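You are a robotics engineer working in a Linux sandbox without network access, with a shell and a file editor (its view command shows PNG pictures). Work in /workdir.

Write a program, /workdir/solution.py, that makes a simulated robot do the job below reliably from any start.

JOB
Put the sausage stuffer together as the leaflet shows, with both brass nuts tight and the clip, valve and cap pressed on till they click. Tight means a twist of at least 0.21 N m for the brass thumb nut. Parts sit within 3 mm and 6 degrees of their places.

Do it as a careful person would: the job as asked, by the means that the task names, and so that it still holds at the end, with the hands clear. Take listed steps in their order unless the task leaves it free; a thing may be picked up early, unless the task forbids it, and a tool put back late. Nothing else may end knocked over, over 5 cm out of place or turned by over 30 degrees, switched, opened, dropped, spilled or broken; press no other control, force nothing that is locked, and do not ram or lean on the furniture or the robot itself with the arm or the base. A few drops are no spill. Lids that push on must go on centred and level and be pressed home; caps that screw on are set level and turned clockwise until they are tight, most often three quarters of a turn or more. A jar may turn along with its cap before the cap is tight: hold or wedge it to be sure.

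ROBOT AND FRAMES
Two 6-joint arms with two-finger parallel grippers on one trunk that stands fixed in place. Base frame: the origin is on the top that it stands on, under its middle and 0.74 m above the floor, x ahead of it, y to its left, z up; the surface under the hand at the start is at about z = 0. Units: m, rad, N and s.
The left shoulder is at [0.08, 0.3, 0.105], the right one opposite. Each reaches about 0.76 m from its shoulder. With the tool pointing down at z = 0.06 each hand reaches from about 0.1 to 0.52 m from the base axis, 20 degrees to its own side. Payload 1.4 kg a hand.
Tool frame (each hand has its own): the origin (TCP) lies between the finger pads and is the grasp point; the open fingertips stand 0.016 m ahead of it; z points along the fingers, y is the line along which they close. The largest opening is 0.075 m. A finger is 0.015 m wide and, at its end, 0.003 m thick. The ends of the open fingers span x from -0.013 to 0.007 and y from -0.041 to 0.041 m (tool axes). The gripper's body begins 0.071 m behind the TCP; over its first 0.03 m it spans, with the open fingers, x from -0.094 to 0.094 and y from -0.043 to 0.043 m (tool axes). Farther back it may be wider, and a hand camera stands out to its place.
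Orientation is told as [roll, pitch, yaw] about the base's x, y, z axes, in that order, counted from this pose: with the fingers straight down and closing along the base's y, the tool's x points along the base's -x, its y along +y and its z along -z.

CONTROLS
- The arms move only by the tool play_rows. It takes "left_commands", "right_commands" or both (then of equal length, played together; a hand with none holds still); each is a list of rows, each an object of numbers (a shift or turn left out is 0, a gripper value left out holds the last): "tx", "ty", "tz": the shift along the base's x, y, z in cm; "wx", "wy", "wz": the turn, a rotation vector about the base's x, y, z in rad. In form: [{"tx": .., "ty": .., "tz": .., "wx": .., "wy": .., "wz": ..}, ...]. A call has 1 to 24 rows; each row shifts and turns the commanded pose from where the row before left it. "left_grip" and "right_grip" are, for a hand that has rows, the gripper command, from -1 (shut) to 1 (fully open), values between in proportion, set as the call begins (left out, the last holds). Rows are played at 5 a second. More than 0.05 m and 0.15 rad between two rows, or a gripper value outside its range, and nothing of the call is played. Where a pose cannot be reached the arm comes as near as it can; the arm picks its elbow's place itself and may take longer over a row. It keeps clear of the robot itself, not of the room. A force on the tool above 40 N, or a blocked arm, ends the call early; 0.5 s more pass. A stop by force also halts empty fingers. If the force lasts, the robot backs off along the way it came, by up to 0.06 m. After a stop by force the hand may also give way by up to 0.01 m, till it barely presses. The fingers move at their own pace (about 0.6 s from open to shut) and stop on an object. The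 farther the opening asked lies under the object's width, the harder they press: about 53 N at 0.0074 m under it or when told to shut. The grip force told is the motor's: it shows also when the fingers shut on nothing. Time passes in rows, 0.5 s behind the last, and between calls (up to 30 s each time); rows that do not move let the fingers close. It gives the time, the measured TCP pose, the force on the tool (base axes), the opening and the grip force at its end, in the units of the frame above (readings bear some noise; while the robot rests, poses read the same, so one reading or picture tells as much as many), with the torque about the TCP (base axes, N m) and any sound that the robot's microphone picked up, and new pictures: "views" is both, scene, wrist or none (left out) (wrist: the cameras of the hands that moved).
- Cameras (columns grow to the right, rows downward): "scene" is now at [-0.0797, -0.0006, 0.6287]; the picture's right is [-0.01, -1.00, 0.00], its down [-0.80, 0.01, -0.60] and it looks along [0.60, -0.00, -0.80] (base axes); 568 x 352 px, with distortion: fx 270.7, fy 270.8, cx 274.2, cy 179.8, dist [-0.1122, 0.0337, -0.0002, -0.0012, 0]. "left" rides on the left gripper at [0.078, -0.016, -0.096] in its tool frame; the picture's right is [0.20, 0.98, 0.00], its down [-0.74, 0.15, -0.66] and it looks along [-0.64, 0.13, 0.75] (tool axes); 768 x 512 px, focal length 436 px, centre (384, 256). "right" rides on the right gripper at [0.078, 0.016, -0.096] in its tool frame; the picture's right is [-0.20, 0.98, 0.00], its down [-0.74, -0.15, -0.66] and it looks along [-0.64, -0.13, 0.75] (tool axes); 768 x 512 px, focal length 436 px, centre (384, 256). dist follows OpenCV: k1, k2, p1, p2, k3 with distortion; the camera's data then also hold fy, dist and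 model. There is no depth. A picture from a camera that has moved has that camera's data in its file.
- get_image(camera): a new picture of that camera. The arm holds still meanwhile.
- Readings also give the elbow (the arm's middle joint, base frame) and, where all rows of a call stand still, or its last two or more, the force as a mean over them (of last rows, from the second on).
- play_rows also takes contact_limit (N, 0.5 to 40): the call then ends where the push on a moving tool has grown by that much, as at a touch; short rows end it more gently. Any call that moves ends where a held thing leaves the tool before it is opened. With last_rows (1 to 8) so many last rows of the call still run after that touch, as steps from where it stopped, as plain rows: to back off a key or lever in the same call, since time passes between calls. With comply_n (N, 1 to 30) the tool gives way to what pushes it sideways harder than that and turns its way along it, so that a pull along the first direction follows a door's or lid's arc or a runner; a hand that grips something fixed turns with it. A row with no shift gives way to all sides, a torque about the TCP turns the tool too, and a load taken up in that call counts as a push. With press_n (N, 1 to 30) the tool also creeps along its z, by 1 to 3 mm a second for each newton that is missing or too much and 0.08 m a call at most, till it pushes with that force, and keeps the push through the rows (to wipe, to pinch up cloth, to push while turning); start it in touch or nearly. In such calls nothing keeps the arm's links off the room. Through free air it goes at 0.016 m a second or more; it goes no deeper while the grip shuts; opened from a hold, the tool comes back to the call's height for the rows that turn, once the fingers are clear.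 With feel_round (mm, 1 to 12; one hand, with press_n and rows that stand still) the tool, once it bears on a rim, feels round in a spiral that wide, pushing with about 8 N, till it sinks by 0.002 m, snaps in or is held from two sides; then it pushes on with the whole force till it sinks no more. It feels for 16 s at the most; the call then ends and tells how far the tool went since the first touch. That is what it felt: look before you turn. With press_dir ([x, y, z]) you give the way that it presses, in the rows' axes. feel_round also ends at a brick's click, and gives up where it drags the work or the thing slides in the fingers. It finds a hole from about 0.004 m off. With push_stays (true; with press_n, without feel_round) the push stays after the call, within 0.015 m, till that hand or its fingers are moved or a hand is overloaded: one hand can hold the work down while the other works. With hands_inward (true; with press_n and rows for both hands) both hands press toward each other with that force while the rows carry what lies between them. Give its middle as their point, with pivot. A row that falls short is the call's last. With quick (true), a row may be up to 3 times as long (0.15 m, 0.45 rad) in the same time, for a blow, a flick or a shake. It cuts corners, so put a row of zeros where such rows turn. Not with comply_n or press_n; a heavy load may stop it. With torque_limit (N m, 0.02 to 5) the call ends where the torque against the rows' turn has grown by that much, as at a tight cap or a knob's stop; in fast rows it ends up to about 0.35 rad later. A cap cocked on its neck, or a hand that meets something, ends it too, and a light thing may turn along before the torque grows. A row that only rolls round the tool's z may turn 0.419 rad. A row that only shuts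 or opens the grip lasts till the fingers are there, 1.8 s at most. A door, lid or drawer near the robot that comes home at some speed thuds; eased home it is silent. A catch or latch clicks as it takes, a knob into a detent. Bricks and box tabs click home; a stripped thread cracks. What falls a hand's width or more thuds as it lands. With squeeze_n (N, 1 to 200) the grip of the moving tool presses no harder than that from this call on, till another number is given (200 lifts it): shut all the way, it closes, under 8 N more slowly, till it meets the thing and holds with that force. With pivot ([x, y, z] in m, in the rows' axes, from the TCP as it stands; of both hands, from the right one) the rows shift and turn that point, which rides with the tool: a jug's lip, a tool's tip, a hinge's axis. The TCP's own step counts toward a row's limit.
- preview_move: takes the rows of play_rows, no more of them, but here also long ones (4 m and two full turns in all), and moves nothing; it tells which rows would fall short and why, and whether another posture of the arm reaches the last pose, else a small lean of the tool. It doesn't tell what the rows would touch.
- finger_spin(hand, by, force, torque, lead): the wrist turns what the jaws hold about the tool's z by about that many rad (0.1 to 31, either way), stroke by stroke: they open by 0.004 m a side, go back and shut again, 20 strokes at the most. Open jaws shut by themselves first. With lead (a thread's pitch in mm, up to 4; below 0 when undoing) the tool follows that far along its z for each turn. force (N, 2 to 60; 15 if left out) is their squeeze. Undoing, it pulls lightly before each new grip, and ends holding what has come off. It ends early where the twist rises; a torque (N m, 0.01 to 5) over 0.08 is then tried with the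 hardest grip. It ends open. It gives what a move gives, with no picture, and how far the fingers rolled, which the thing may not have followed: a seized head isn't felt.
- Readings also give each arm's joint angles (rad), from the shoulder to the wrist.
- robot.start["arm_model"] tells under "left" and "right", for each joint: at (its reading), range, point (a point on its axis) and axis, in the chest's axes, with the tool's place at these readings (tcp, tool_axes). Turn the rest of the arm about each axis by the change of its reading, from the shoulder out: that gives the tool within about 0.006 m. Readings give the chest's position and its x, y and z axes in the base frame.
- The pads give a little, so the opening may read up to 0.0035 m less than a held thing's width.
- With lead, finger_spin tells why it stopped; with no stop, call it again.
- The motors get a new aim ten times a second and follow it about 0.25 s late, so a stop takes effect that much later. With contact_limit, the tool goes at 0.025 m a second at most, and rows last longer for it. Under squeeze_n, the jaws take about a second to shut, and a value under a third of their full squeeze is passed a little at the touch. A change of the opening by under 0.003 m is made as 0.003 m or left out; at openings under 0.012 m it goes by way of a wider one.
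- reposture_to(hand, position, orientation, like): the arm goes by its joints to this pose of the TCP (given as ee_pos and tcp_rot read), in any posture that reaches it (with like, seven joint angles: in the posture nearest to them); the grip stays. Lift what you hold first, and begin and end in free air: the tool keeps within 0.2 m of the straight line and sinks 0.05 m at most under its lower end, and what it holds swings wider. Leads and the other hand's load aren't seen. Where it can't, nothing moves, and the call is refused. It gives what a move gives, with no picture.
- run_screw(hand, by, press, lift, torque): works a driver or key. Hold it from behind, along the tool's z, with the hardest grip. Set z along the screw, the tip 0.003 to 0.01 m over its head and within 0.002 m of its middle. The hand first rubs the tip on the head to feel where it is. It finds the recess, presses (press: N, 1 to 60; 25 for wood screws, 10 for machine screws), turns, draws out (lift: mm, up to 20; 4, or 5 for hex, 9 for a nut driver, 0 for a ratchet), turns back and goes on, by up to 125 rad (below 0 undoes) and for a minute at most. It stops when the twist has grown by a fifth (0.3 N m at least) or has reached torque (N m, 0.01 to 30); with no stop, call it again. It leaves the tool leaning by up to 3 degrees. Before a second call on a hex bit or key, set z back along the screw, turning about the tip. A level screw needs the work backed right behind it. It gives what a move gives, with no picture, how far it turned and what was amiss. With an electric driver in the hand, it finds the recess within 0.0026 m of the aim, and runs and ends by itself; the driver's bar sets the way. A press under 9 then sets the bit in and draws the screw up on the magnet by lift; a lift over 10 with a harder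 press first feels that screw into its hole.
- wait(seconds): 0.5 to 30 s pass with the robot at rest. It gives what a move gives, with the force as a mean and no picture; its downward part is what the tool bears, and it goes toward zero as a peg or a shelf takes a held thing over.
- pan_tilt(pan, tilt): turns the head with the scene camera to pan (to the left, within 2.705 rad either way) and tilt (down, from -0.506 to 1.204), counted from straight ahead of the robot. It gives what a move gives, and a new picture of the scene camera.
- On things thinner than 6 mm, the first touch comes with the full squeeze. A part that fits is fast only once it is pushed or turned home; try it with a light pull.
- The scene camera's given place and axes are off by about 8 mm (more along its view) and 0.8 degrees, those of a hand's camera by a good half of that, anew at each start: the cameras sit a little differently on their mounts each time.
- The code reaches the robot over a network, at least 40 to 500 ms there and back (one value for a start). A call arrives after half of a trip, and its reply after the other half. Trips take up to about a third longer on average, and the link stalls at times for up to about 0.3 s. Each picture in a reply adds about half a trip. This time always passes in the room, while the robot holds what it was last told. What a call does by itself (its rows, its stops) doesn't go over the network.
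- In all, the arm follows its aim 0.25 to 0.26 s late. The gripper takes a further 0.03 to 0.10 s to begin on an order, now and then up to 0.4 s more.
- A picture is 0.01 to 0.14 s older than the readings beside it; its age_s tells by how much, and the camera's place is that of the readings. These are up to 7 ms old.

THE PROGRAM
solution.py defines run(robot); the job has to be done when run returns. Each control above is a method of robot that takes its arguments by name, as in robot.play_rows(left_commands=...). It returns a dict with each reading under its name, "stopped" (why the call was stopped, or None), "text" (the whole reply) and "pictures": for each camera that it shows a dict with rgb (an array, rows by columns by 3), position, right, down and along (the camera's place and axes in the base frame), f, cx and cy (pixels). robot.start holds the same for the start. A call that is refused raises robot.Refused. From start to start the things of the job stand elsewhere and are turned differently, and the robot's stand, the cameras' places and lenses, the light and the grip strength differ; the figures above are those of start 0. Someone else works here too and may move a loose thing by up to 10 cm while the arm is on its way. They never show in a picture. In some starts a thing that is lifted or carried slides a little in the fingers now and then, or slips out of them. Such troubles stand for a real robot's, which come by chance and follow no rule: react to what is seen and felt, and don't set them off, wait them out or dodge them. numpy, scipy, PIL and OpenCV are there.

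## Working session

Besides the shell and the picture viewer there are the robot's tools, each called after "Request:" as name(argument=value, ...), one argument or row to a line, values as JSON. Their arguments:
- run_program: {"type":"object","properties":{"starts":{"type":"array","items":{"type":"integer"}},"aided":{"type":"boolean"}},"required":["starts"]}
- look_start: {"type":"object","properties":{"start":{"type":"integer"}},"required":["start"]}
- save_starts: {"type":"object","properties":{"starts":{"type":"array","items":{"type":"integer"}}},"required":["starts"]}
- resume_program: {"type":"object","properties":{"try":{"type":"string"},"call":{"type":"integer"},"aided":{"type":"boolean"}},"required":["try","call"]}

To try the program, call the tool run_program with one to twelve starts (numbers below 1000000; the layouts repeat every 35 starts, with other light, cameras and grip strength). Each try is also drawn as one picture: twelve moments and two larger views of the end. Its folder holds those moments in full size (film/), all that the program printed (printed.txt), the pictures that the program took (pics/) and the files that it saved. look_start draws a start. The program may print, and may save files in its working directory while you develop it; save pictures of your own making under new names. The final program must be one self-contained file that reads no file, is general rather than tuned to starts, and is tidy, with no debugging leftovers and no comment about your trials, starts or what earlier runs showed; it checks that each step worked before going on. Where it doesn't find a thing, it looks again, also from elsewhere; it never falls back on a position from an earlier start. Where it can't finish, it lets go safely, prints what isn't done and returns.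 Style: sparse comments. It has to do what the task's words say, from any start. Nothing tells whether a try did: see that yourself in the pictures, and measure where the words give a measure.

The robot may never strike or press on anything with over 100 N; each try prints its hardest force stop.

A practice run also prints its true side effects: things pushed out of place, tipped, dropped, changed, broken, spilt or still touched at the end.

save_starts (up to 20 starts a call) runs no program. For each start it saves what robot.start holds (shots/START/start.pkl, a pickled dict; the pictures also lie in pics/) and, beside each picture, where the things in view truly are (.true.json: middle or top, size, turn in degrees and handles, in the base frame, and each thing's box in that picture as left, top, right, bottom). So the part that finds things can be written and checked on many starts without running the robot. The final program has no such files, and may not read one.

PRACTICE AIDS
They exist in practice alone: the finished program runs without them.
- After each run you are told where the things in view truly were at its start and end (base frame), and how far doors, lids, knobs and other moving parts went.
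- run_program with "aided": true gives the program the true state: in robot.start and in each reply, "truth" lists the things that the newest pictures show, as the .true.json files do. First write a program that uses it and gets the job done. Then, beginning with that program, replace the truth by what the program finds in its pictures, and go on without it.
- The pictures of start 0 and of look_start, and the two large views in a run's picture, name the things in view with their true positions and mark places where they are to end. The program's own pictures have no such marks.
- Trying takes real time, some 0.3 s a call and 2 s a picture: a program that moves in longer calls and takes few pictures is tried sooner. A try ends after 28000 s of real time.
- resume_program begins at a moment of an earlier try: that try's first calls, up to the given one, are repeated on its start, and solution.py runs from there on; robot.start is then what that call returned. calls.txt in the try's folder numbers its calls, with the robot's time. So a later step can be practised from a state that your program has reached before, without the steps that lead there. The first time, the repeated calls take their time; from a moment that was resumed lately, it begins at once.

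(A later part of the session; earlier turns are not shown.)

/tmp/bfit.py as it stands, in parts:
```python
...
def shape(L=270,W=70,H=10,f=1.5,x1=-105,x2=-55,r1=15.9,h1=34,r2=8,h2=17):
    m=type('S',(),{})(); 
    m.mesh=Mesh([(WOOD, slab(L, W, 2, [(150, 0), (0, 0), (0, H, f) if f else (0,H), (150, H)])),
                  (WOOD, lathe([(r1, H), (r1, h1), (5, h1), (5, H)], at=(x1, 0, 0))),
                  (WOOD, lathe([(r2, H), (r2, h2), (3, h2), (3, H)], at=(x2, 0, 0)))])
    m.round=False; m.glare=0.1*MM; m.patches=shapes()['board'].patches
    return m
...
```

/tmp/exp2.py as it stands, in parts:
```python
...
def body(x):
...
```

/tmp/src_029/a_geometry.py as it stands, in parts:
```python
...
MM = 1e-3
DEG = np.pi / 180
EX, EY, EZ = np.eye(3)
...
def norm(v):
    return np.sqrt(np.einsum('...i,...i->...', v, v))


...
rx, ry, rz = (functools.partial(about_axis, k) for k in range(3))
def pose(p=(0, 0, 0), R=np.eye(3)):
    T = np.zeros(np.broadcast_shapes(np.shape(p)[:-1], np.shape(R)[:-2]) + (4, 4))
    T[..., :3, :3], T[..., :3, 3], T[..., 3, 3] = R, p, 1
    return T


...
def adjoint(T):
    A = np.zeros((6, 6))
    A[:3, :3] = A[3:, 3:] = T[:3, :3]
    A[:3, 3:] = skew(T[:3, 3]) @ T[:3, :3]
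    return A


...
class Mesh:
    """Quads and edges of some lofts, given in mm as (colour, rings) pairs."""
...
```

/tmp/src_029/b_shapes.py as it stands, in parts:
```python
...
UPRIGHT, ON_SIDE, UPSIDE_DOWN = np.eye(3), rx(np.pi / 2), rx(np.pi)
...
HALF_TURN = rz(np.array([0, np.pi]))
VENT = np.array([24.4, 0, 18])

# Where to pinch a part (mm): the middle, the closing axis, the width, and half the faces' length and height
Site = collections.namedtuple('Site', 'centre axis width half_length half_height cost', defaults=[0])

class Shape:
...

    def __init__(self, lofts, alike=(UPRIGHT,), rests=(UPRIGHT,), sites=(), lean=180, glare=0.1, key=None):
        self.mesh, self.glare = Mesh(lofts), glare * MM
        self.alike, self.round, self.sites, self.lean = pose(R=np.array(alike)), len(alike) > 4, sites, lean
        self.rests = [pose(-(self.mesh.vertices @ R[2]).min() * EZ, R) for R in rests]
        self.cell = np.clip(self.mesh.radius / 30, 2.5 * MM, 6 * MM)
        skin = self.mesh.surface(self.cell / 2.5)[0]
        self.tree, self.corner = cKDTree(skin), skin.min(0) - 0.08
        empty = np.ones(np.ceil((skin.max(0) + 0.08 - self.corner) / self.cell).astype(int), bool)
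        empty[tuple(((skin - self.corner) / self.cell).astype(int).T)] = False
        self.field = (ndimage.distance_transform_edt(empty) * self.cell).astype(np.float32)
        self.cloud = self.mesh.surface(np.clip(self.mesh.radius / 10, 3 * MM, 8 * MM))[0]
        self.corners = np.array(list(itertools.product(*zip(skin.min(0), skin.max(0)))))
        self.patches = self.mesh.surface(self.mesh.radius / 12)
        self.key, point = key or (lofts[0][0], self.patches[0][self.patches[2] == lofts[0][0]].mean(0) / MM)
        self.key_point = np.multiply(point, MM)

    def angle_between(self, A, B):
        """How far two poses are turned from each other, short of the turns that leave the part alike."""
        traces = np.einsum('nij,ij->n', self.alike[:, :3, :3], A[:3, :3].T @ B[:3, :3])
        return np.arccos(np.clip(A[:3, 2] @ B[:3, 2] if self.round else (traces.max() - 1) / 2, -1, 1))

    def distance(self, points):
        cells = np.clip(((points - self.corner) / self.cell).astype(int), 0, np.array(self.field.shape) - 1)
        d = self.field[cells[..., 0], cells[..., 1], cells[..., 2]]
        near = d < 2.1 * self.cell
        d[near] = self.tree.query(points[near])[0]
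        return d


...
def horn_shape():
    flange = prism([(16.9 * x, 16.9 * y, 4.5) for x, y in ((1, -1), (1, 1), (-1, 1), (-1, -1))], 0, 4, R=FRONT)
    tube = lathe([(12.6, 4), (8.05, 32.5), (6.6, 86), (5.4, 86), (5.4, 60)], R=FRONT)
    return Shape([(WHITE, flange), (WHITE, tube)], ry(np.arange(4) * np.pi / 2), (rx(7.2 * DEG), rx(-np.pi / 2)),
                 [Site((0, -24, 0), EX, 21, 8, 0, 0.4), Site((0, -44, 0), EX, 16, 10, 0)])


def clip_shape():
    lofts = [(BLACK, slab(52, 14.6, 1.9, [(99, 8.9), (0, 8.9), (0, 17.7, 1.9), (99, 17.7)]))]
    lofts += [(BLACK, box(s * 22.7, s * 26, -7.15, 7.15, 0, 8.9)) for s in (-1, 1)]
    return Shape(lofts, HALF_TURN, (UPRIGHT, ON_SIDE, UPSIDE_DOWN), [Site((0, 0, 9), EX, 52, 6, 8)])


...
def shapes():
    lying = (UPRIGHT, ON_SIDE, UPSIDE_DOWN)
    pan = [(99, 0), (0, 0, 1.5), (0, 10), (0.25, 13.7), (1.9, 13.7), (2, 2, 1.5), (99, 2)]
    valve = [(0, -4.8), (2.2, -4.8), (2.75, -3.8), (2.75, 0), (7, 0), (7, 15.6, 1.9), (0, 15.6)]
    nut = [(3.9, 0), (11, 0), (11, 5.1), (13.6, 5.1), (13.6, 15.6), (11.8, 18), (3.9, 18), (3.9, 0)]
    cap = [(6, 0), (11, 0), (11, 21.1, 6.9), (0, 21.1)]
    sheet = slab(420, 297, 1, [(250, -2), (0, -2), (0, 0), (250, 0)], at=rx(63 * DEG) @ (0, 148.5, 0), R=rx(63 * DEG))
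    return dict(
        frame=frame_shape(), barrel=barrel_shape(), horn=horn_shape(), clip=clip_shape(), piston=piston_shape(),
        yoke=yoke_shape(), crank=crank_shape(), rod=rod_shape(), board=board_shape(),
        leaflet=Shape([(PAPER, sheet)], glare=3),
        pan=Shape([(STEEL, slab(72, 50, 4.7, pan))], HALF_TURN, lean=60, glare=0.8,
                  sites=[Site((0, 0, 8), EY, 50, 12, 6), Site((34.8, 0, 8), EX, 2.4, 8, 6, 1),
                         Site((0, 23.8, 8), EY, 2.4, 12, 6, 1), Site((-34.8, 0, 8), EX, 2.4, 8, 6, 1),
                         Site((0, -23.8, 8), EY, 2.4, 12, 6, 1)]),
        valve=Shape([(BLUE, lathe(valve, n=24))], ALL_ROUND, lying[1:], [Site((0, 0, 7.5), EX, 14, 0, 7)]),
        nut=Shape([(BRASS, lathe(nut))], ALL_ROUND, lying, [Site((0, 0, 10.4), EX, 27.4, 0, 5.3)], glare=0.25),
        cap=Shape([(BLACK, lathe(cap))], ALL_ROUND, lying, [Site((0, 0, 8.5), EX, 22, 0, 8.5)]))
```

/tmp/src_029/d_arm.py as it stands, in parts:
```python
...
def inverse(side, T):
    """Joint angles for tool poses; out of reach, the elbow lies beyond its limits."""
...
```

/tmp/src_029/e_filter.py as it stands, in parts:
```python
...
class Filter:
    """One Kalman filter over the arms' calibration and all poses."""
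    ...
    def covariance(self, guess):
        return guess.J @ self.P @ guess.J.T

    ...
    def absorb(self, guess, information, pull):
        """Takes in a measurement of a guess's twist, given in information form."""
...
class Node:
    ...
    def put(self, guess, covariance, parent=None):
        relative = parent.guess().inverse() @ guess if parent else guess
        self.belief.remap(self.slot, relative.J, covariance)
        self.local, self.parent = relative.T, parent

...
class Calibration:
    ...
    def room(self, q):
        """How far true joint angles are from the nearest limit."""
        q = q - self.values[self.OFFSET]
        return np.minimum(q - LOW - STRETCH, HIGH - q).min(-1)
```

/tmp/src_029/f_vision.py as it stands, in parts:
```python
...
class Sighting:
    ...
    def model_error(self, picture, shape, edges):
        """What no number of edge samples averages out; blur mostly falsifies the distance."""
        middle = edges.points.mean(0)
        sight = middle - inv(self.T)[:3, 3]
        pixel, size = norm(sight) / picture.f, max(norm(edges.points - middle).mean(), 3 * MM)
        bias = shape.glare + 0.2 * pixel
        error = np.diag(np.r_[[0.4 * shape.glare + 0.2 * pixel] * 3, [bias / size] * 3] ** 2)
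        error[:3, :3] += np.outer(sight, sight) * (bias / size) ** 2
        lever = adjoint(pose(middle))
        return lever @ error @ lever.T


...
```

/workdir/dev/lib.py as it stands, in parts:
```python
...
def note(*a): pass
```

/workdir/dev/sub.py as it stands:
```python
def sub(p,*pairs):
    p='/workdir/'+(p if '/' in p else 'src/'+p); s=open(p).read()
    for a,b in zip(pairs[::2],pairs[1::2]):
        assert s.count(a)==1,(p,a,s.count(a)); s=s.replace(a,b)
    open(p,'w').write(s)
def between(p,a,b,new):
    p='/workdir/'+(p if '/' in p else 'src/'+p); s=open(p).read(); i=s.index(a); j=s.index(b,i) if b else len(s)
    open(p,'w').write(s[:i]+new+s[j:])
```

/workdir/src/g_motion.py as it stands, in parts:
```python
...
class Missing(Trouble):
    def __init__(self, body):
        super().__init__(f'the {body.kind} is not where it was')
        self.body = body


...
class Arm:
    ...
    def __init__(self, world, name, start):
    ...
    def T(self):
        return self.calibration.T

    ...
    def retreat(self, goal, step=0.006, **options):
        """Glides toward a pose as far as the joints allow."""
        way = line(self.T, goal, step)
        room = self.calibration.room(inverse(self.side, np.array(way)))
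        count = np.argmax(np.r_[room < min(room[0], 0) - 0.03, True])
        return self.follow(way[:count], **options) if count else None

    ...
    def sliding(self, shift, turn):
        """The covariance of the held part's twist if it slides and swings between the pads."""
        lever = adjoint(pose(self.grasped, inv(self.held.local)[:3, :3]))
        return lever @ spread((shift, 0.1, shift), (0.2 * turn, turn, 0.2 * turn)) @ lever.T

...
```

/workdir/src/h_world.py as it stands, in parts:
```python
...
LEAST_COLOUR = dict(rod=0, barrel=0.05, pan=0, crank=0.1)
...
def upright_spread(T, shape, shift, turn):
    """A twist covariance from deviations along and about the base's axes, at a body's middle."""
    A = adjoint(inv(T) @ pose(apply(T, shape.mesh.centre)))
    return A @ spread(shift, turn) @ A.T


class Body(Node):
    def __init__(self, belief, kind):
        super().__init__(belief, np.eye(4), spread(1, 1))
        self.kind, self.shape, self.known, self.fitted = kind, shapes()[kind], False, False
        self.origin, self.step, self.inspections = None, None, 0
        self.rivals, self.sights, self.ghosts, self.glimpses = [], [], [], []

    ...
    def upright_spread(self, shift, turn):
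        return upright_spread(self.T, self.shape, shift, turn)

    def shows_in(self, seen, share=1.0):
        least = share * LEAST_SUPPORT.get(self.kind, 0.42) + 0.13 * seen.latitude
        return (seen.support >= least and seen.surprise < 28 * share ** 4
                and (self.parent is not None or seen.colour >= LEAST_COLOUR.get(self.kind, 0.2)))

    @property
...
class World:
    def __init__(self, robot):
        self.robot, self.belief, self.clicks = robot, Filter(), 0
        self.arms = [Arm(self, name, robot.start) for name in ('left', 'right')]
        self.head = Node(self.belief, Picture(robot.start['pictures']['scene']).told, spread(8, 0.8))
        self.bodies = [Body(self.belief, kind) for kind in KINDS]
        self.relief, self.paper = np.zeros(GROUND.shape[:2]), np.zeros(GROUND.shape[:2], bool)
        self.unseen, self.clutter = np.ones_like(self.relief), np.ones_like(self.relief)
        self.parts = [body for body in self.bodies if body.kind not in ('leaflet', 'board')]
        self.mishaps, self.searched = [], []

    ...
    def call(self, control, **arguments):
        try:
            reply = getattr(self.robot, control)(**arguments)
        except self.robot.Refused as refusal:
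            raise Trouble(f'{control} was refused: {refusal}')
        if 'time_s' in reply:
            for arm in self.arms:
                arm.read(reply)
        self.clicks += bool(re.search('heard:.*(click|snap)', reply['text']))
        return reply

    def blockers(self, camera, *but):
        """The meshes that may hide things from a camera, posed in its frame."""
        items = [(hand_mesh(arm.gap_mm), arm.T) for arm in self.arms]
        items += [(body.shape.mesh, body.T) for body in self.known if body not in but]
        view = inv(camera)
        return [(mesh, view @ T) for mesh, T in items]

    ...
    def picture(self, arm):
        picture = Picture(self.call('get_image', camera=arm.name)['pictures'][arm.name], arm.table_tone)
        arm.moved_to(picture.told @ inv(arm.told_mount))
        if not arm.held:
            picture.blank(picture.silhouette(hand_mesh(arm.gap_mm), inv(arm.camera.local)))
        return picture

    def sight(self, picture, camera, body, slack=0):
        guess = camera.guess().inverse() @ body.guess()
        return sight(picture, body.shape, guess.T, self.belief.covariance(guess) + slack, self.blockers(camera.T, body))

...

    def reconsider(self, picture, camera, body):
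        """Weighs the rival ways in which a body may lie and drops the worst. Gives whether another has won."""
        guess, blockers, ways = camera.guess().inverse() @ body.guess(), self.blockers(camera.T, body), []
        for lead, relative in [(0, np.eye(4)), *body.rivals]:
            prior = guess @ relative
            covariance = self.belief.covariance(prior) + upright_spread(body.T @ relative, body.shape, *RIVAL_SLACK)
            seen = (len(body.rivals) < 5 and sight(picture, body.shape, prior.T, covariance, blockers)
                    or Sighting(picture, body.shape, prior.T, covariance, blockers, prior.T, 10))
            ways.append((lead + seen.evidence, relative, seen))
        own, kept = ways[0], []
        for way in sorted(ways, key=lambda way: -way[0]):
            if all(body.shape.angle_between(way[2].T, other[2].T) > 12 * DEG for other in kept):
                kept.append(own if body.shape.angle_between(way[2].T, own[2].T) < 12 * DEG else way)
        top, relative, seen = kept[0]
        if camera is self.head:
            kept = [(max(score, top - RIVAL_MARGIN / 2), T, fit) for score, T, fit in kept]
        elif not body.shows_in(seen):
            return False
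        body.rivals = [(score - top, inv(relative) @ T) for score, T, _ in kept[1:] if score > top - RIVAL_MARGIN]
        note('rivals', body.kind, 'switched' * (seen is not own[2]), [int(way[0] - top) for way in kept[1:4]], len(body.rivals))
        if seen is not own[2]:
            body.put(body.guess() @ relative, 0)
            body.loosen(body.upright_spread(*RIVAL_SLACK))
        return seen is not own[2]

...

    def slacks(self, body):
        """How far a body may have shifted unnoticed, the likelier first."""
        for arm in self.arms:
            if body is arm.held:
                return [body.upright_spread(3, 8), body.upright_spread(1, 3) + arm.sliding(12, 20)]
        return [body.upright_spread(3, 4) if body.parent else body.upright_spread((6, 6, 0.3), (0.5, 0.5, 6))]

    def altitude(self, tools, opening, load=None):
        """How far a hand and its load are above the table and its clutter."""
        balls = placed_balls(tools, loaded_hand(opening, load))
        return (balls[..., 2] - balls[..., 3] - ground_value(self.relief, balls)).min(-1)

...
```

```bash
cd /workdir; cp -r src /tmp/src_032; cat dev/sub.py; cat > /tmp/e.py <<'E'
import sys; sys.path.insert(0,'dev'); from sub import *
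# ---- shapes
sub('src/b_shapes.py',
"""    def __init__(self, lofts, alike=(UPRIGHT,), rests=(UPRIGHT,), sites=(), lean=180, glare=0.1, key=None):
        self.mesh, self.glare = Mesh(lofts), glare * MM
""","""    def __init__(self, lofts, alike=(UPRIGHT,), rests=(UPRIGHT,), sites=(), lean=180, glare=0.1, key=None, rough=()):
        self.mesh, self.glare = Mesh(lofts), glare * MM
        self.rough_sites = [self.rough_site(axis) for axis in rough]
""",
"""    def angle_between(self, A, B):""",
"""    def rough_site(self, axis):
        \"\"\"A pinch across the whole part, which may turn it but gets it out of a corner.\"\"\"
        reach = (self.mesh.vertices - self.mesh.centre) @ axis
        centre = self.mesh.centre + axis * (reach.max() + reach.min()) / 2
        return Site(centre / MM, axis, round(np.ptp(reach) / MM), 3, 3, 2.5, True)

    def angle_between(self, A, B):""",
"'centre axis width half_length half_height cost', defaults=[0])","'centre axis width half_length half_height cost rough', defaults=[0, False])",
"VENT = np.array","SLANTS = ry(np.array([-90, -67, -45, -22, 22, 45, 67, 90]) * DEG) @ EX\nVENT = np.array",
"[Site((0, -24, 0), EX, 21, 8, 0, 0.4), Site((0, -44, 0), EX, 16, 10, 0)])","[Site((0, -24, 0), EX, 21, 8, 0), Site((0, -44, 0), EX, 16, 10, 0, 1.5)])",
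"[Site((0, 0, 9), EX, 52, 6, 8)])","[Site((0, 0, 9), EX, 52, 6, 8)],\n                 rough=[EY, EZ])",
"lying[1:], [Site((0, 0, 7.5), EX, 14, 0, 7)]),","lying[1:], [Site((0, 0, 7.5), EX, 14, 0, 7)],\n                    rough=SLANTS),",
"[Site((0, 0, 10.4), EX, 27.4, 0, 5.3)], glare=0.25),","[Site((0, 0, 10.4), EX, 27.4, 0, 5.3)], glare=0.25,\n                  rough=SLANTS[[0, -1]]),",
"[Site((0, 0, 8.5), EX, 22, 0, 8.5)]))","[Site((0, 0, 8.5), EX, 22, 0, 8.5)], rough=SLANTS))")

# ---- vision: a thin rod's width tells little about its distance
sub('src/f_vision.py',
"""        lever = adjoint(pose(middle))
        return lever @ error @ lever.T
""","""        girth = shape.corners[:, 0].max()
        if shape.mesh.radius > 5 * girth:
            for twist in (np.r_[sight, 0, 0, 0], np.r_[0, 0, 0, np.cross(sight, EZ)] / (2 * size)):
                error += np.outer(twist, twist) * (bias / girth) ** 2
        lever = adjoint(pose(middle))
        return lever @ error @ lever.T
""",
"blur mostly falsifies the distance.","blur mostly falsifies the distance, most of all a rod's.")

# ---- motion
sub('src/g_motion.py',
"""        count = np.argmax(np.r_[room < min(room[0], 0) - 0.03, True])
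""","""        count = np.argmax(np.r_[room < min(self.calibration.room(self.angles), -0.03), True])
""")

# ---- world
sub('src/h_world.py',
"""        self.origin, self.step, self.inspections = None, None, 0
""","""        self.origin, self.step, self.inspections, self.locked = None, None, 0, False
""",
"""                and (self.parent is not None or seen.colour >= LEAST_COLOUR.get(self.kind, 0.2)))
""","""                and (self.parent is not None or seen.support > 0.6 or seen.colour >= LEAST_COLOUR.get(self.kind, 0.2)))
""",
"self.robot, self.belief, self.clicks = robot, Filter(), 0","self.robot, self.belief, self.clicked, self.daring = robot, Filter(), False, 0",
"self.clicks += bool(","self.clicked |= bool(")
between('src/h_world.py',"    def sight(self, picture, camera, body, slack=0):","    def reconsider(",
'''    def sight(self, picture, camera, body, shift=np.eye(4), slack=0):
        guess = camera.guess().inverse() @ body.guess() @ shift
        return sight(picture, body.shape, guess.T, self.belief.covariance(guess) + slack, self.blockers(camera.T, body))

    def upsets(self, body):
        """The ways in which a body may have moved unnoticed, each as a shift and a covariance."""
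        still = np.eye(4)
        for arm in self.arms:
            if body is arm.held:
                slides = [(pose(-drop * MM * body.T[2, :3]), body.upright_spread(0.5, 1) + arm.sliding(2, 5))
                          for drop in (-10, -5, 5, 10, 15, 21)]
                return [(still, body.upright_spread(3, 8)), *slides,
                        (still, body.upright_spread(1, 3) + arm.sliding(12, 20))]
        if body.parent is None:
            return [(still, body.upright_spread((6, 6, 0.3), (0.5, 0.5, 6)))]
        return [] if body.locked else [(still, body.upright_spread(3, 4))]

    def measure(self, picture, camera, body, in_focus):
        """Fits a body in a picture and takes the result in. Gives whether it was seen."""
        seen, upset = self.sight(picture, camera, body), None
        if seen is None or 0 < seen.length < (40 if in_focus else 120):
            return False
        there = body.shows_in(seen)
        if in_focus and (not there or seen.support < 0.6 and isinstance(body.parent, Calibration)):
            ample = min(2.5 * picture.f * body.shape.mesh.radius / norm(body.middle - camera.T[:3, 3]), 250)
            bar = seen.merit + 0.07 * (seen.surprise < 12)
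            ample = max(ample, 0.7 * seen.length)
            for way in self.upsets(body):
                other = self.sight(picture, camera, body, *way)
                if other and other.length > ample and body.shows_in(other) and other.merit > bar:
                    seen, upset, bar = other, way, other.merit + 0.01
            there = bool(upset) or body.shows_in(seen, 0.8)
        note('      saw' if there else '      MISSED', body.kind, seen, bool(upset), in_focus)
        if upset:
            body.put(body.guess() @ upset[0], upset[1], body.parent)
        if there:
            self.belief.absorb(camera.guess().inverse() @ body.guess(), seen.information, seen.pull)
        return there

''')
between('src/h_world.py',"    def slacks(self, body):","    def altitude(","")
E
python3 /tmp/e.py; sed -n '/def sight(self/,/def reconsider/p' src/h_world.py | tail -5;  sed -n '/def look(self/,/def altitude/p' src/h_world.py | tail -6; cat dev/lib.py
```

```text
def sub(p,*pairs):
    p='/workdir/'+(p if '/' in p else 'src/'+p); s=open(p).read()
    for a,b in zip(pairs[::2],pairs[1::2]):
        assert s.count(a)==1,(p,a,s.count(a)); s=s.replace(a,b)
    open(p,'w').write(s)
def between(p,a,b,new):
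    p='/workdir/'+(p if '/' in p else 'src/'+p); s=open(p).read(); i=s.index(a); j=s.index(b,i) if b else len(s)
    open(p,'w').write(s[:i]+new+s[j:])
        if there:
            self.belief.absorb(camera.guess().inverse() @ body.guess(), seen.information, seen.pull)
        return there

    def reconsider(self, picture, camera, body):
                     and norm(other.middle - body.middle) < 0.012 and body.parent is None]
            if twins or body not in found and self.vacated(picture, arm.camera, body):
                self.lose(body)
        return found

    def altitude(self, tools, opening, load=None):
import sys,os,pickle,json,glob,time
os.environ.setdefault('OMP_NUM_THREADS','1'); os.environ.setdefault('OPENBLAS_NUM_THREADS','1')
for f in sorted(glob.glob('/workdir/src/*.py')): exec(compile(open(f).read(),f,'exec'))
sys.path.insert(0,'/workdir/dev')
from mont import *
np.set_printoptions(linewidth=200,suppress=True,precision=2)
exec(open('/workdir/dev/truth.py').read())
def note(*a): pass
```

```bash
cd /workdir; wc -l src/*.py dev/*.py build.py; cat build.py; cat src/a_geometry.py src/b_shapes.py
```

```text
   241 src/a_geometry.py
   151 src/b_shapes.py
   116 src/d_arm.py
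   159 src/e_filter.py
   310 src/f_vision.py
   191 src/g_motion.py
   285 src/h_world.py
   214 src/i_find.py
   358 src/j_plan.py
    78 src/k_steps.py
   472 src/m_handle.py
   193 src/n_job.py
    94 dev/ba.py
    23 dev/barred.py
    77 dev/base0.py
     7 dev/c.py
    49 dev/cands.py
    33 dev/colours.py
     9 dev/crop.py
     9 dev/cshow.py
    14 dev/cstat.py
    29 dev/det.py
    12 dev/detshow.py
    50 dev/dim.py
    18 dev/eng.py
    17 dev/feas.py
    16 dev/finals.py
    28 dev/fit_fingers.py
    16 dev/fit_frame.py
    35 dev/fit_kin.py
    32 dev/fit_parts.py
    30 dev/fitfk.py
    13 dev/guardfit.py
    15 dev/head.py
   178 dev/hooks.py
    22 dev/ins.py
    20 dev/j.py
     8 dev/lib.py
    29 dev/maps.py
    14 dev/mont.py
     6 dev/o.py
    15 dev/offline.py
    11 dev/probes.py
    12 dev/py.py
    32 dev/replay.py
    55 dev/runs.py
    68 dev/shapes_p.py
    21 dev/slide.py
     8 dev/sub.py
    27 dev/t.py
    15 dev/tab.py
    40 dev/truth.py
    20 dev/valve.py
     6 dev/views.py
    26 dev/x_bias.py
    29 dev/x_guard.py
    25 dev/x_stiff.py
    17 build.py
  4098 total
#!/usr/bin/env python3
"""build.py final | build.py [truth=1] [stop=NAME] [skip=a,b] [state=FILE] [extra=FILE]"""
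import sys,glob,re,base64,zlib
src=''.join(open(f).read() for f in sorted(glob.glob('/workdir/src/*.py')))
if sys.argv[1:]==['final']:
    src=re.sub(r'^ *note\(.*\)\n','',src,flags=re.M)
    assert 'note(' not in src
else:
    cfg=dict(a.split('=',1) for a in sys.argv[1:])
    if 'skip' in cfg: cfg['skip']=cfg['skip'].split(',')
    if 'state' in cfg:
        f,=glob.glob(cfg['state']); print('resume at call',int(re.search(r'state_(\d+)',f).group(1)),f)
        cfg['state']=base64.b64encode(zlib.compress(open(f,'rb').read())).decode()
    t=open('/workdir/dev/truth.py').read(); t=t[:t.index('def show')]
    src+='\n\nCONFIG=%r\n'%cfg+t+open('/workdir/dev/hooks.py').read()
    if 'extra' in cfg: src+=open(cfg['extra']).read()
compile(src,'solution.py','exec'); open('/workdir/solution.py','w').write(src)
"""Assembles the sausage stuffer: model-based vision, planned grasps and guarded insertions."""
import collections
import functools
import itertools
import re

import cv2
import numpy as np
from scipy import ndimage
from scipy.sparse import csgraph
from scipy.spatial import cKDTree

MM = 1e-3
DEG = np.pi / 180
EX, EY, EZ = np.eye(3)


# ---------------------------------------------------------------- poses

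def norm(v):
    return np.sqrt(np.einsum('...i,...i->...', v, v))


def unit(v):
    v = np.asarray(v, float)
    return v / np.maximum(np.linalg.norm(v, axis=-1, keepdims=True), 1e-12)


def rot(w):
    return cv2.Rodrigues(np.asarray(w, float))[0]


def rotvec(R):
    w = np.array([R[2, 1] - R[1, 2], R[0, 2] - R[2, 0], R[1, 0] - R[0, 1]]) / 2
    angle = np.arctan2(norm(w), (np.trace(R) - 1) / 2)
    return unit(w) * angle if angle < 3 else cv2.Rodrigues(np.array(R))[0].ravel()


def about_axis(k, angle):
    i, j = (k + 1) % 3, (k + 2) % 3
    R = np.zeros(np.shape(angle) + (3, 3))
    R[..., k, k] = 1
    R[..., i, i] = R[..., j, j] = np.cos(angle)
    R[..., j, i] = np.sin(angle)
    R[..., i, j] = -R[..., j, i]
    return R


rx, ry, rz = (functools.partial(about_axis, k) for k in range(3))


def pose(p=(0, 0, 0), R=np.eye(3)):
    T = np.zeros(np.broadcast_shapes(np.shape(p)[:-1], np.shape(R)[:-2]) + (4, 4))
    T[..., :3, :3], T[..., :3, 3], T[..., 3, 3] = R, p, 1
    return T


def inv(T):
    return np.linalg.inv(T)


def apply(T, points):
    return np.asarray(points) @ T[:3, :3].T + T[:3, 3]


def shifted(T, d):
    return pose(T[..., :3, 3] + d, T[..., :3, :3])


def turned(T, w, about):
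    R = rot(w)
    return pose(about + R @ (T[:3, 3] - about), R @ T[:3, :3])


def skew(v):
    return np.array([[0, -v[2], v[1]], [v[2], 0, -v[0]], [-v[1], v[0], 0]])


def arc_factor(w):
    angle, W = max(norm(w), 1e-4), skew(w)
    return np.eye(3) + (1 - np.cos(angle)) / angle ** 2 * W + (angle - np.sin(angle)) / angle ** 3 * W @ W


def nudge(twist):
    return pose(arc_factor(twist[3:]) @ twist[:3], rot(twist[3:]))


def twist_between(A, B):
    """The twist, in A's axes, for which A @ nudge(twist) is B."""
    D = inv(A) @ B
    w = rotvec(D[:3, :3])
    return np.r_[np.linalg.solve(arc_factor(w), D[:3, 3]), w]


def blend(A, B, t):
    R = rot(t * rotvec(B[:3, :3] @ A[:3, :3].T)) @ A[:3, :3]
    return pose(A[:3, 3] + t * (B[:3, 3] - A[:3, 3]), R)


def line(A, B, step, turn=0.08):
    """Poses from just after A up to B."""
    count = max(norm(B[:3, 3] - A[:3, 3]) / step, norm(twist_between(A, B)[3:]) / turn, 1)
    return [blend(A, B, t) for t in np.linspace(0, 1, int(np.ceil(count)) + 1)[1:]]


def spread(shift, turn):
    """Covariance of a twist from deviations in mm and degrees."""
    return np.diag(np.r_[np.broadcast_to(shift, 3) * MM, np.broadcast_to(turn, 3) * DEG] ** 2)


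def adjoint(T):
    A = np.zeros((6, 6))
    A[:3, :3] = A[3:, 3:] = T[:3, :3]
    A[:3, 3:] = skew(T[:3, 3]) @ T[:3, :3]
    return A


def swing(a, b):
    """The shortest turn, as a rotation vector, that takes direction a to b."""
    w = np.cross(a, b)
    return unit(w) * np.arctan2(norm(w), np.dot(a, b))


def wrap(a):
    return (a + np.pi) % (2 * np.pi) - np.pi


# ---------------------------------------------------------------- meshes

def filleted(corners, steps=4):
    """Turns (x, y[, radius]) corners into a polyline with arcs."""
    out = []
    for i, c in enumerate(corners):
        p = np.array(c[:2], float)
        if len(c) < 3:
            out.append(p)
            continue
        a, b = (unit(np.array(corners[k % len(corners)][:2]) - p) for k in (i - 1, i + 1))
        half = np.arccos(a @ b) / 2
        centre = p + unit(a + b) * c[2] / np.sin(half)
        u, v = (p + d * c[2] / np.tan(half) - centre for d in (a, b))
        out += [centre + c[2] * unit(u + (v - u) * t) for t in np.linspace(0, 1, steps + 1)]
    return np.array(out)


def lathe(profile, at=(0, 0, 0), R=np.eye(3), n=36):
    """A turned solid; the (r, z) profile runs out along the foot and up the outside."""
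    a = np.arange(n) * 2 * np.pi / n
    rings = [np.c_[r * np.cos(a), r * np.sin(a), np.full(n, z)] for r, z in filleted(profile)]
    return np.array(rings) @ R.T + at


def slab(width, depth, corner, profile, at=(0, 0, 0), R=np.eye(3)):
    """A rounded rectangle swept along an (inset, z) profile; an inset of 99 closes it."""
    rings = []
    for inset, z in filleted(profile):
        w, d = max(width / 2 - inset, 1e-3), max(depth / 2 - inset, 1e-3)
        r = min(corner, w / 2, d / 2)
        loop = filleted([(w, -d, r), (w, d, r), (-w, d, r), (-w, -d, r)])
        rings.append(np.c_[loop, np.full(len(loop), z)])
    return np.array(rings) @ R.T + at


def prism(outline, z0, z1, at=(0, 0, 0), R=np.eye(3)):
    loop = filleted(outline)
    middle = np.tile(loop.mean(0), (len(loop), 1))
    rings = [np.c_[xy, np.full(len(loop), z)] for xy, z in ((middle, z0), (loop, z0), (loop, z1), (middle, z1))]
    return np.array(rings) @ R.T + at


def box(x0, x1, y0, y1, z0, z1):
    (x0, x1), (y0, y1) = sorted((x0, x1)), sorted((y0, y1))
    return prism([(x1, y0), (x1, y1), (x0, y1), (x0, y0)], z0, z1)


class Mesh:
    """Quads and edges of some lofts, given in mm as (colour, rings) pairs."""

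    def __init__(self, lofts):
        quads, normals, ends, sides, colours = [], [], [], [], []
        for colour, G in lofts:
            G = G * MM
            H = np.roll(G, -1, 1)
            N = unit(np.cross(H[1:] - G[:-1], G[1:] - H[:-1]))
            quads.append(np.stack([G[:-1], H[:-1], H[1:], G[1:]], 2).reshape(-1, 4, 3))
            normals.append(N.reshape(-1, 3))
            colours += [colour] * len(normals[-1])
            rim = np.concatenate([np.zeros_like(N[:1]), N, np.zeros_like(N[:1])])
            for a, b, m, n in ((G, H, rim[:-1], rim[1:]), (G[:-1], G[1:], np.roll(N, 1, 1), N)):
                ends.append(np.stack([a, b], 2).reshape(-1, 2, 3))
                sides.append(np.stack([m, n], 2).reshape(-1, 2, 3))
        self.quads, self.normals = np.concatenate(quads), np.concatenate(normals)
        self.ends, self.sides = np.concatenate(ends), np.concatenate(sides)
        self.colours = np.array(colours)
        self.area = norm(np.cross(self.quads[:, 2] - self.quads[:, 0], self.quads[:, 3] - self.quads[:, 1])) / 2
        self.real = norm(self.ends[:, 1] - self.ends[:, 0]) > 0.05 * MM
        self.crease = (self.sides[:, 0] * self.sides[:, 1]).sum(1) < np.cos(33 * DEG)
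        self.vertices = np.unique(self.quads.reshape(-1, 3).round(5), axis=0)
        self.centre = (self.vertices.min(0) + self.vertices.max(0)) / 2
        self.radius = norm(self.vertices - self.centre).max()

    def surface(self, step):
        """Evenly spread surface points with their normals and colours."""
        q = self.quads
        nu = np.ceil(np.maximum(norm(q[:, 1] - q[:, 0]), norm(q[:, 2] - q[:, 3])) / step * 1.5).astype(int)
        nv = np.ceil(np.maximum(norm(q[:, 3] - q[:, 0]), norm(q[:, 2] - q[:, 1])) / step * 1.5).astype(int)
        count = nu * nv * (self.area > 1e-9)
        face = np.repeat(np.arange(len(q)), count)
        k = np.arange(len(face)) - np.repeat(np.cumsum(count) - count, count)
        u, v = ((k % nu[face] + 0.5) / nu[face])[:, None], ((k // nu[face] + 0.5) / nv[face])[:, None]
        p = (q[face, 0] * (1 - u) + q[face, 1] * u) * (1 - v) + (q[face, 3] * (1 - u) + q[face, 2] * u) * v
        cells = np.c_[np.floor(p / step), np.round(0.7 * self.normals[face])].astype(int)
        keep = np.unique(cells, axis=0, return_index=True)[1]
        return p[keep], self.normals[face[keep]], self.colours[face[keep]]

    def outline(self, eye):
        """Edges that show as lines from a point in the mesh's own frame."""
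        facing = (self.sides * (eye - self.ends[:, :1])).sum(2) > 0
        contour = facing[:, 0] != facing[:, 1]
        return np.flatnonzero(self.real & (contour | (self.crease & facing.any(1))))

    def first_hit(self, T, rays):
        """Depth at which camera rays (z = 1) meet the mesh, posed at T in the camera's frame."""
        depth = np.full(len(rays), np.inf)
        centre = apply(T, self.centre)
        near = np.flatnonzero(norm(np.cross(unit(rays), centre)) < self.radius)
        if not len(near):
            return depth
        eye = inv(T)[:3, 3]
        offset = (self.normals * (self.quads[:, 0] - eye)).sum(1)
        front = (offset < 0) & (self.area > 1e-9)
        q = self.quads[front] - eye
        walls = np.cross(np.roll(q, -1, 1), q).astype(np.float32)
        d = rays[near] @ T[:3, :3]
        inside = np.ones((len(d), len(q)), bool)
        for k in range(4):
            inside &= d.astype(np.float32) @ walls[:, k].T >= -1e-11
        i, j = np.nonzero(inside)
        t = offset[front][j] / np.minimum((d[i] * self.normals[front][j]).sum(1), -1e-9)
        np.minimum.at(depth, near[i], t)
        return depth


# ---------------------------------------------------------------- parts

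RED, STEEL, MEAT, WHITE, BLUE, BRASS, BLACK, WOOD, PAPER, TABLE, HOLE = range(11)
FRONT = rx(np.pi / 2)
UPRIGHT, ON_SIDE, UPSIDE_DOWN = np.eye(3), rx(np.pi / 2), rx(np.pi)
ALL_ROUND = rz(np.arange(24) * 15 * DEG)
HALF_TURN = rz(np.array([0, np.pi]))
SLANTS = ry(np.array([-90, -67, -45, -22, 22, 45, 67, 90]) * DEG) @ EX
VENT = np.array([24.4, 0, 18])

# Where to pinch a part (mm): the middle, the closing axis, the width, and half the faces' length and height
Site = collections.namedtuple('Site', 'centre axis width half_length half_height cost rough', defaults=[0, False])


class Shape:
    """A part's looks and bulk, the turns that leave it alike, how it can lie and where it can be pinched."""

    def __init__(self, lofts, alike=(UPRIGHT,), rests=(UPRIGHT,), sites=(), lean=180, glare=0.1, key=None, rough=()):
        self.mesh, self.glare = Mesh(lofts), glare * MM
        self.rough_sites = [self.rough_site(axis) for axis in rough]
        self.alike, self.round, self.sites, self.lean = pose(R=np.array(alike)), len(alike) > 4, sites, lean
        self.rests = [pose(-(self.mesh.vertices @ R[2]).min() * EZ, R) for R in rests]
        self.cell = np.clip(self.mesh.radius / 30, 2.5 * MM, 6 * MM)
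        skin = self.mesh.surface(self.cell / 2.5)[0]
        self.tree, self.corner = cKDTree(skin), skin.min(0) - 0.08
        empty = np.ones(np.ceil((skin.max(0) + 0.08 - self.corner) / self.cell).astype(int), bool)
        empty[tuple(((skin - self.corner) / self.cell).astype(int).T)] = False
        self.field = (ndimage.distance_transform_edt(empty) * self.cell).astype(np.float32)
        self.cloud = self.mesh.surface(np.clip(self.mesh.radius / 10, 3 * MM, 8 * MM))[0]
        self.corners = np.array(list(itertools.product(*zip(skin.min(0), skin.max(0)))))
        self.patches = self.mesh.surface(self.mesh.radius / 12)
        self.key, point = key or (lofts[0][0], self.patches[0][self.patches[2] == lofts[0][0]].mean(0) / MM)
        self.key_point = np.multiply(point, MM)

    def rough_site(self, axis):
        """A pinch across the whole part, which may turn it but gets it out of a corner."""
        reach = (self.mesh.vertices - self.mesh.centre) @ axis
        centre = self.mesh.centre + axis * (reach.max() + reach.min()) / 2
        return Site(centre / MM, axis, round(np.ptp(reach) / MM), 3, 3, 2.5, True)

    def angle_between(self, A, B):
        """How far two poses are turned from each other, short of the turns that leave the part alike."""
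        traces = np.einsum('nij,ij->n', self.alike[:, :3, :3], A[:3, :3].T @ B[:3, :3])
        return np.arccos(np.clip(A[:3, 2] @ B[:3, 2] if self.round else (traces.max() - 1) / 2, -1, 1))

    def distance(self, points):
        cells = np.clip(((points - self.corner) / self.cell).astype(int), 0, np.array(self.field.shape) - 1)
        d = self.field[cells[..., 0], cells[..., 1], cells[..., 2]]
        near = d < 2.1 * self.cell
        d[near] = self.tree.query(points[near])[0]
        return d


def frame_shape():
    ring = [[(r * np.cos(a), r * np.sin(a), z) for r, z in ((39.7, 14), (39.7, 25.8), (46, 25.8), (46, 14))]
            for a in np.linspace(-54.6, 234.6, 56) * DEG]
    rim = [[(x * (37.1 + out), y * (26.3 + out) - 115, z) for x, y in ((1, -1), (1, 1), (-1, 1), (-1, -1))]
           for out, z in ((3.3, 14), (3.3, 17.2), (0, 17.2), (0, 14))]
    post = [(12, 14), (12, 17.8), (9, 20.1), (9, 144), (3.7, 144), (3.7, 170), (2.5, 171.3), (0, 171.3)]
    lofts = [(RED, slab(179.7, 209.6, 4.1, [(120, 1.4), (0, 1.4, 4.2), (0, 14, 4.2), (120, 14)], at=(0, -45, 0))),
             (RED, np.array(ring)), (RED, np.array(rim))]
    for s in (-1, 1):
        lofts += [(RED, box(s * 23.5, s * 29.8, -51.7, -34.3, 14, 27.4)), (STEEL, lathe(post, at=(s * 70, 0, 0)))]
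    return Shape(lofts, glare=0.3)


def barrel_shape():
    lofts = [(MEAT, lathe([(37.3, 95), (37.3, 71), (0, 71)], n=72)),
             (STEEL, lathe([(0, 0), (39.5, 0), (39.5, 95), (37.3, 95)], n=72)),
             (STEEL, box(-22, 22, -45.4, -33, 3.5, 41)), (STEEL, box(-22, 22, -53.4, -45.4, 3.5, 6.5))]
    for s in (-1, 1):
        lofts += [(STEEL, box(s * 18, s * 22.1, -53.4, -45.4, 6.5, 41)),
                  (STEEL, box(s * 13.5, s * 18, -53.4, -50.6, 6.5, 39))]
    return Shape(lofts, sites=[Site(R @ (38.4, 0, 85), R @ EX, 2.2, 1, 10) for R in ALL_ROUND],
                 lean=40, glare=0.4, key=(MEAT, (0, 0, 95)))


def horn_shape():
    flange = prism([(16.9 * x, 16.9 * y, 4.5) for x, y in ((1, -1), (1, 1), (-1, 1), (-1, -1))], 0, 4, R=FRONT)
    tube = lathe([(12.6, 4), (8.05, 32.5), (6.6, 86), (5.4, 86), (5.4, 60)], R=FRONT)
    return Shape([(WHITE, flange), (WHITE, tube)], ry(np.arange(4) * np.pi / 2), (rx(7.2 * DEG), rx(-np.pi / 2)),
                 [Site((0, -24, 0), EX, 21, 8, 0), Site((0, -44, 0), EX, 16, 10, 0, 1.5)])


def clip_shape():
    lofts = [(BLACK, slab(52, 14.6, 1.9, [(99, 8.9), (0, 8.9), (0, 17.7, 1.9), (99, 17.7)]))]
    lofts += [(BLACK, box(s * 22.7, s * 26, -7.15, 7.15, 0, 8.9)) for s in (-1, 1)]
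    return Shape(lofts, HALF_TURN, (UPRIGHT, ON_SIDE, UPSIDE_DOWN), [Site((0, 0, 9), EX, 52, 6, 8)],
                 rough=[EY, EZ])


def piston_shape():
    return Shape([(WHITE, lathe([(0, 0), (36, 0, 1.5), (36, 6)], n=64)), (BLUE, lathe([(36, 6), (36, 11)], n=64)),
                  (WHITE, lathe([(36, 11), (36, 18, 1), (11, 18)], n=64)),
                  (WHITE, lathe([(11, 18), (11, 36), (4.9, 36), (4.9, 18)])),
                  (HOLE, lathe([(3.05, 0), (3.05, -18)], at=VENT, n=20))],
                 sites=[Site((0, 0, 28), R @ EX, 22, 0, 8) for R in ALL_ROUND[:12]], lean=50)


def yoke_shape():
    lofts = [(RED, box(-86, 86, -15.9, 15.9, 0.3, 9.7)), (RED, box(-19.8, 33.8, -21.9, 21.9, 10, 45)),
             (STEEL, lathe([(9, 22), (9, 43.9), (0, 43.9)], at=(16, 0, 28.2), R=FRONT)),
             (STEEL, box(11.4, 20.6, -67.9, -43.9, 23.6, 32.8))]
    lofts += [(HOLE, lathe([(r, z), (r, 0)], at=(x, 0, 0), n=24))
              for x, r, z in ((-70, 4.9, 9.7), (70, 4.9, 9.7), (0, 6.5, 45))]
    return Shape(lofts, lean=60, sites=[Site((7, -3, 33), EX, 53.6, 10, 12), Site((-5, 0, 35), EY, 43.8, 10, 10, 0.4)])


def crank_shape():
    socket = [[(5.2 * x, y, 5.2 * z) for x, z in ((1, -1), (1, 1), (-1, 1), (-1, -1))] for y in (0, -22)]
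    grip = [(0, 19.8), (5.4, 19.8), (10.3, 27.2), (10.3, 60.6), (5.85, 65), (0, 65)]
    return Shape([(STEEL, lathe([(0, 0), (11, 0), (11, 22), (0, 22)], R=FRONT)), (HOLE, np.array(socket)),
                  (STEEL, box(8, 77.7, -19.8, -15.7, -6.4, 6.4)), (BLACK, lathe(grip, at=(70, 0, 0), R=FRONT))],
                 rests=(UPRIGHT, ry(np.pi)), glare=0.4, key=(BLACK, (70, -43, 0)),
                 sites=[Site((33, -17.7, 0), EY, 4.2, 12, 6.4), Site((70, -43, 0), EX, 20.6, 14, 0, 2)])


def rod_shape():
    profile = [(0, 0), (4.5, 0), (4.5, 21), (5.8, 24), (5.8, 115), (6, 116), (6, 129, 1), (0, 129)]
    return Shape([(STEEL, lathe(profile, n=20))], ALL_ROUND, (ON_SIDE,), [Site((0, 0, 120), EX, 12, 0, 8)], glare=0.4)


def board_shape():
    return Shape([(WOOD, slab(269.6, 67.3, 2, [(150, 0), (0, 0), (0, 10, 1.5), (150, 10)])),
                  (WOOD, lathe([(15.9, 10), (15.9, 34), (5, 34), (5, 10)], at=(-105, 0, 0))),
                  (WOOD, lathe([(8, 10), (8, 17), (3, 17), (3, 10)], at=(-52.5, 0, 0)))], key=(WOOD, (0, 0, 10)))


@functools.lru_cache()
def shapes():
    lying = (UPRIGHT, ON_SIDE, UPSIDE_DOWN)
    pan = [(99, 0), (0, 0, 1.5), (0, 10), (0.25, 13.7), (1.9, 13.7), (2, 2, 1.5), (99, 2)]
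    valve = [(0, -4.8), (2.2, -4.8), (2.75, -3.8), (2.75, 0), (7, 0), (7, 15.6, 1.9), (0, 15.6)]
    nut = [(3.9, 0), (11, 0), (11, 5.1), (13.6, 5.1), (13.6, 15.6), (11.8, 18), (3.9, 18), (3.9, 0)]
    cap = [(6, 0), (11, 0), (11, 21.1, 6.9), (0, 21.1)]
    sheet = slab(420, 297, 1, [(250, -2), (0, -2), (0, 0), (250, 0)], at=rx(63 * DEG) @ (0, 148.5, 0), R=rx(63 * DEG))
    return dict(
        frame=frame_shape(), barrel=barrel_shape(), horn=horn_shape(), clip=clip_shape(), piston=piston_shape(),
        yoke=yoke_shape(), crank=crank_shape(), rod=rod_shape(), board=board_shape(),
        leaflet=Shape([(PAPER, sheet)], glare=3),
        pan=Shape([(STEEL, slab(72, 50, 4.7, pan))], HALF_TURN, lean=60, glare=0.8,
                  sites=[Site((0, 0, 8), EY, 50, 12, 6), Site((34.8, 0, 8), EX, 2.4, 8, 6, 1),
                         Site((0, 23.8, 8), EY, 2.4, 12, 6, 1), Site((-34.8, 0, 8), EX, 2.4, 8, 6, 1),
                         Site((0, -23.8, 8), EY, 2.4, 12, 6, 1)]),
        valve=Shape([(BLUE, lathe(valve, n=24))], ALL_ROUND, lying[1:], [Site((0, 0, 7.5), EX, 14, 0, 7)],
                    rough=SLANTS),
        nut=Shape([(BRASS, lathe(nut))], ALL_ROUND, lying, [Site((0, 0, 10.4), EX, 27.4, 0, 5.3)], glare=0.25,
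                  rough=SLANTS[[0, -1]]),
        cap=Shape([(BLACK, lathe(cap))], ALL_ROUND, lying, [Site((0, 0, 8.5), EX, 22, 0, 8.5)], rough=SLANTS))
```

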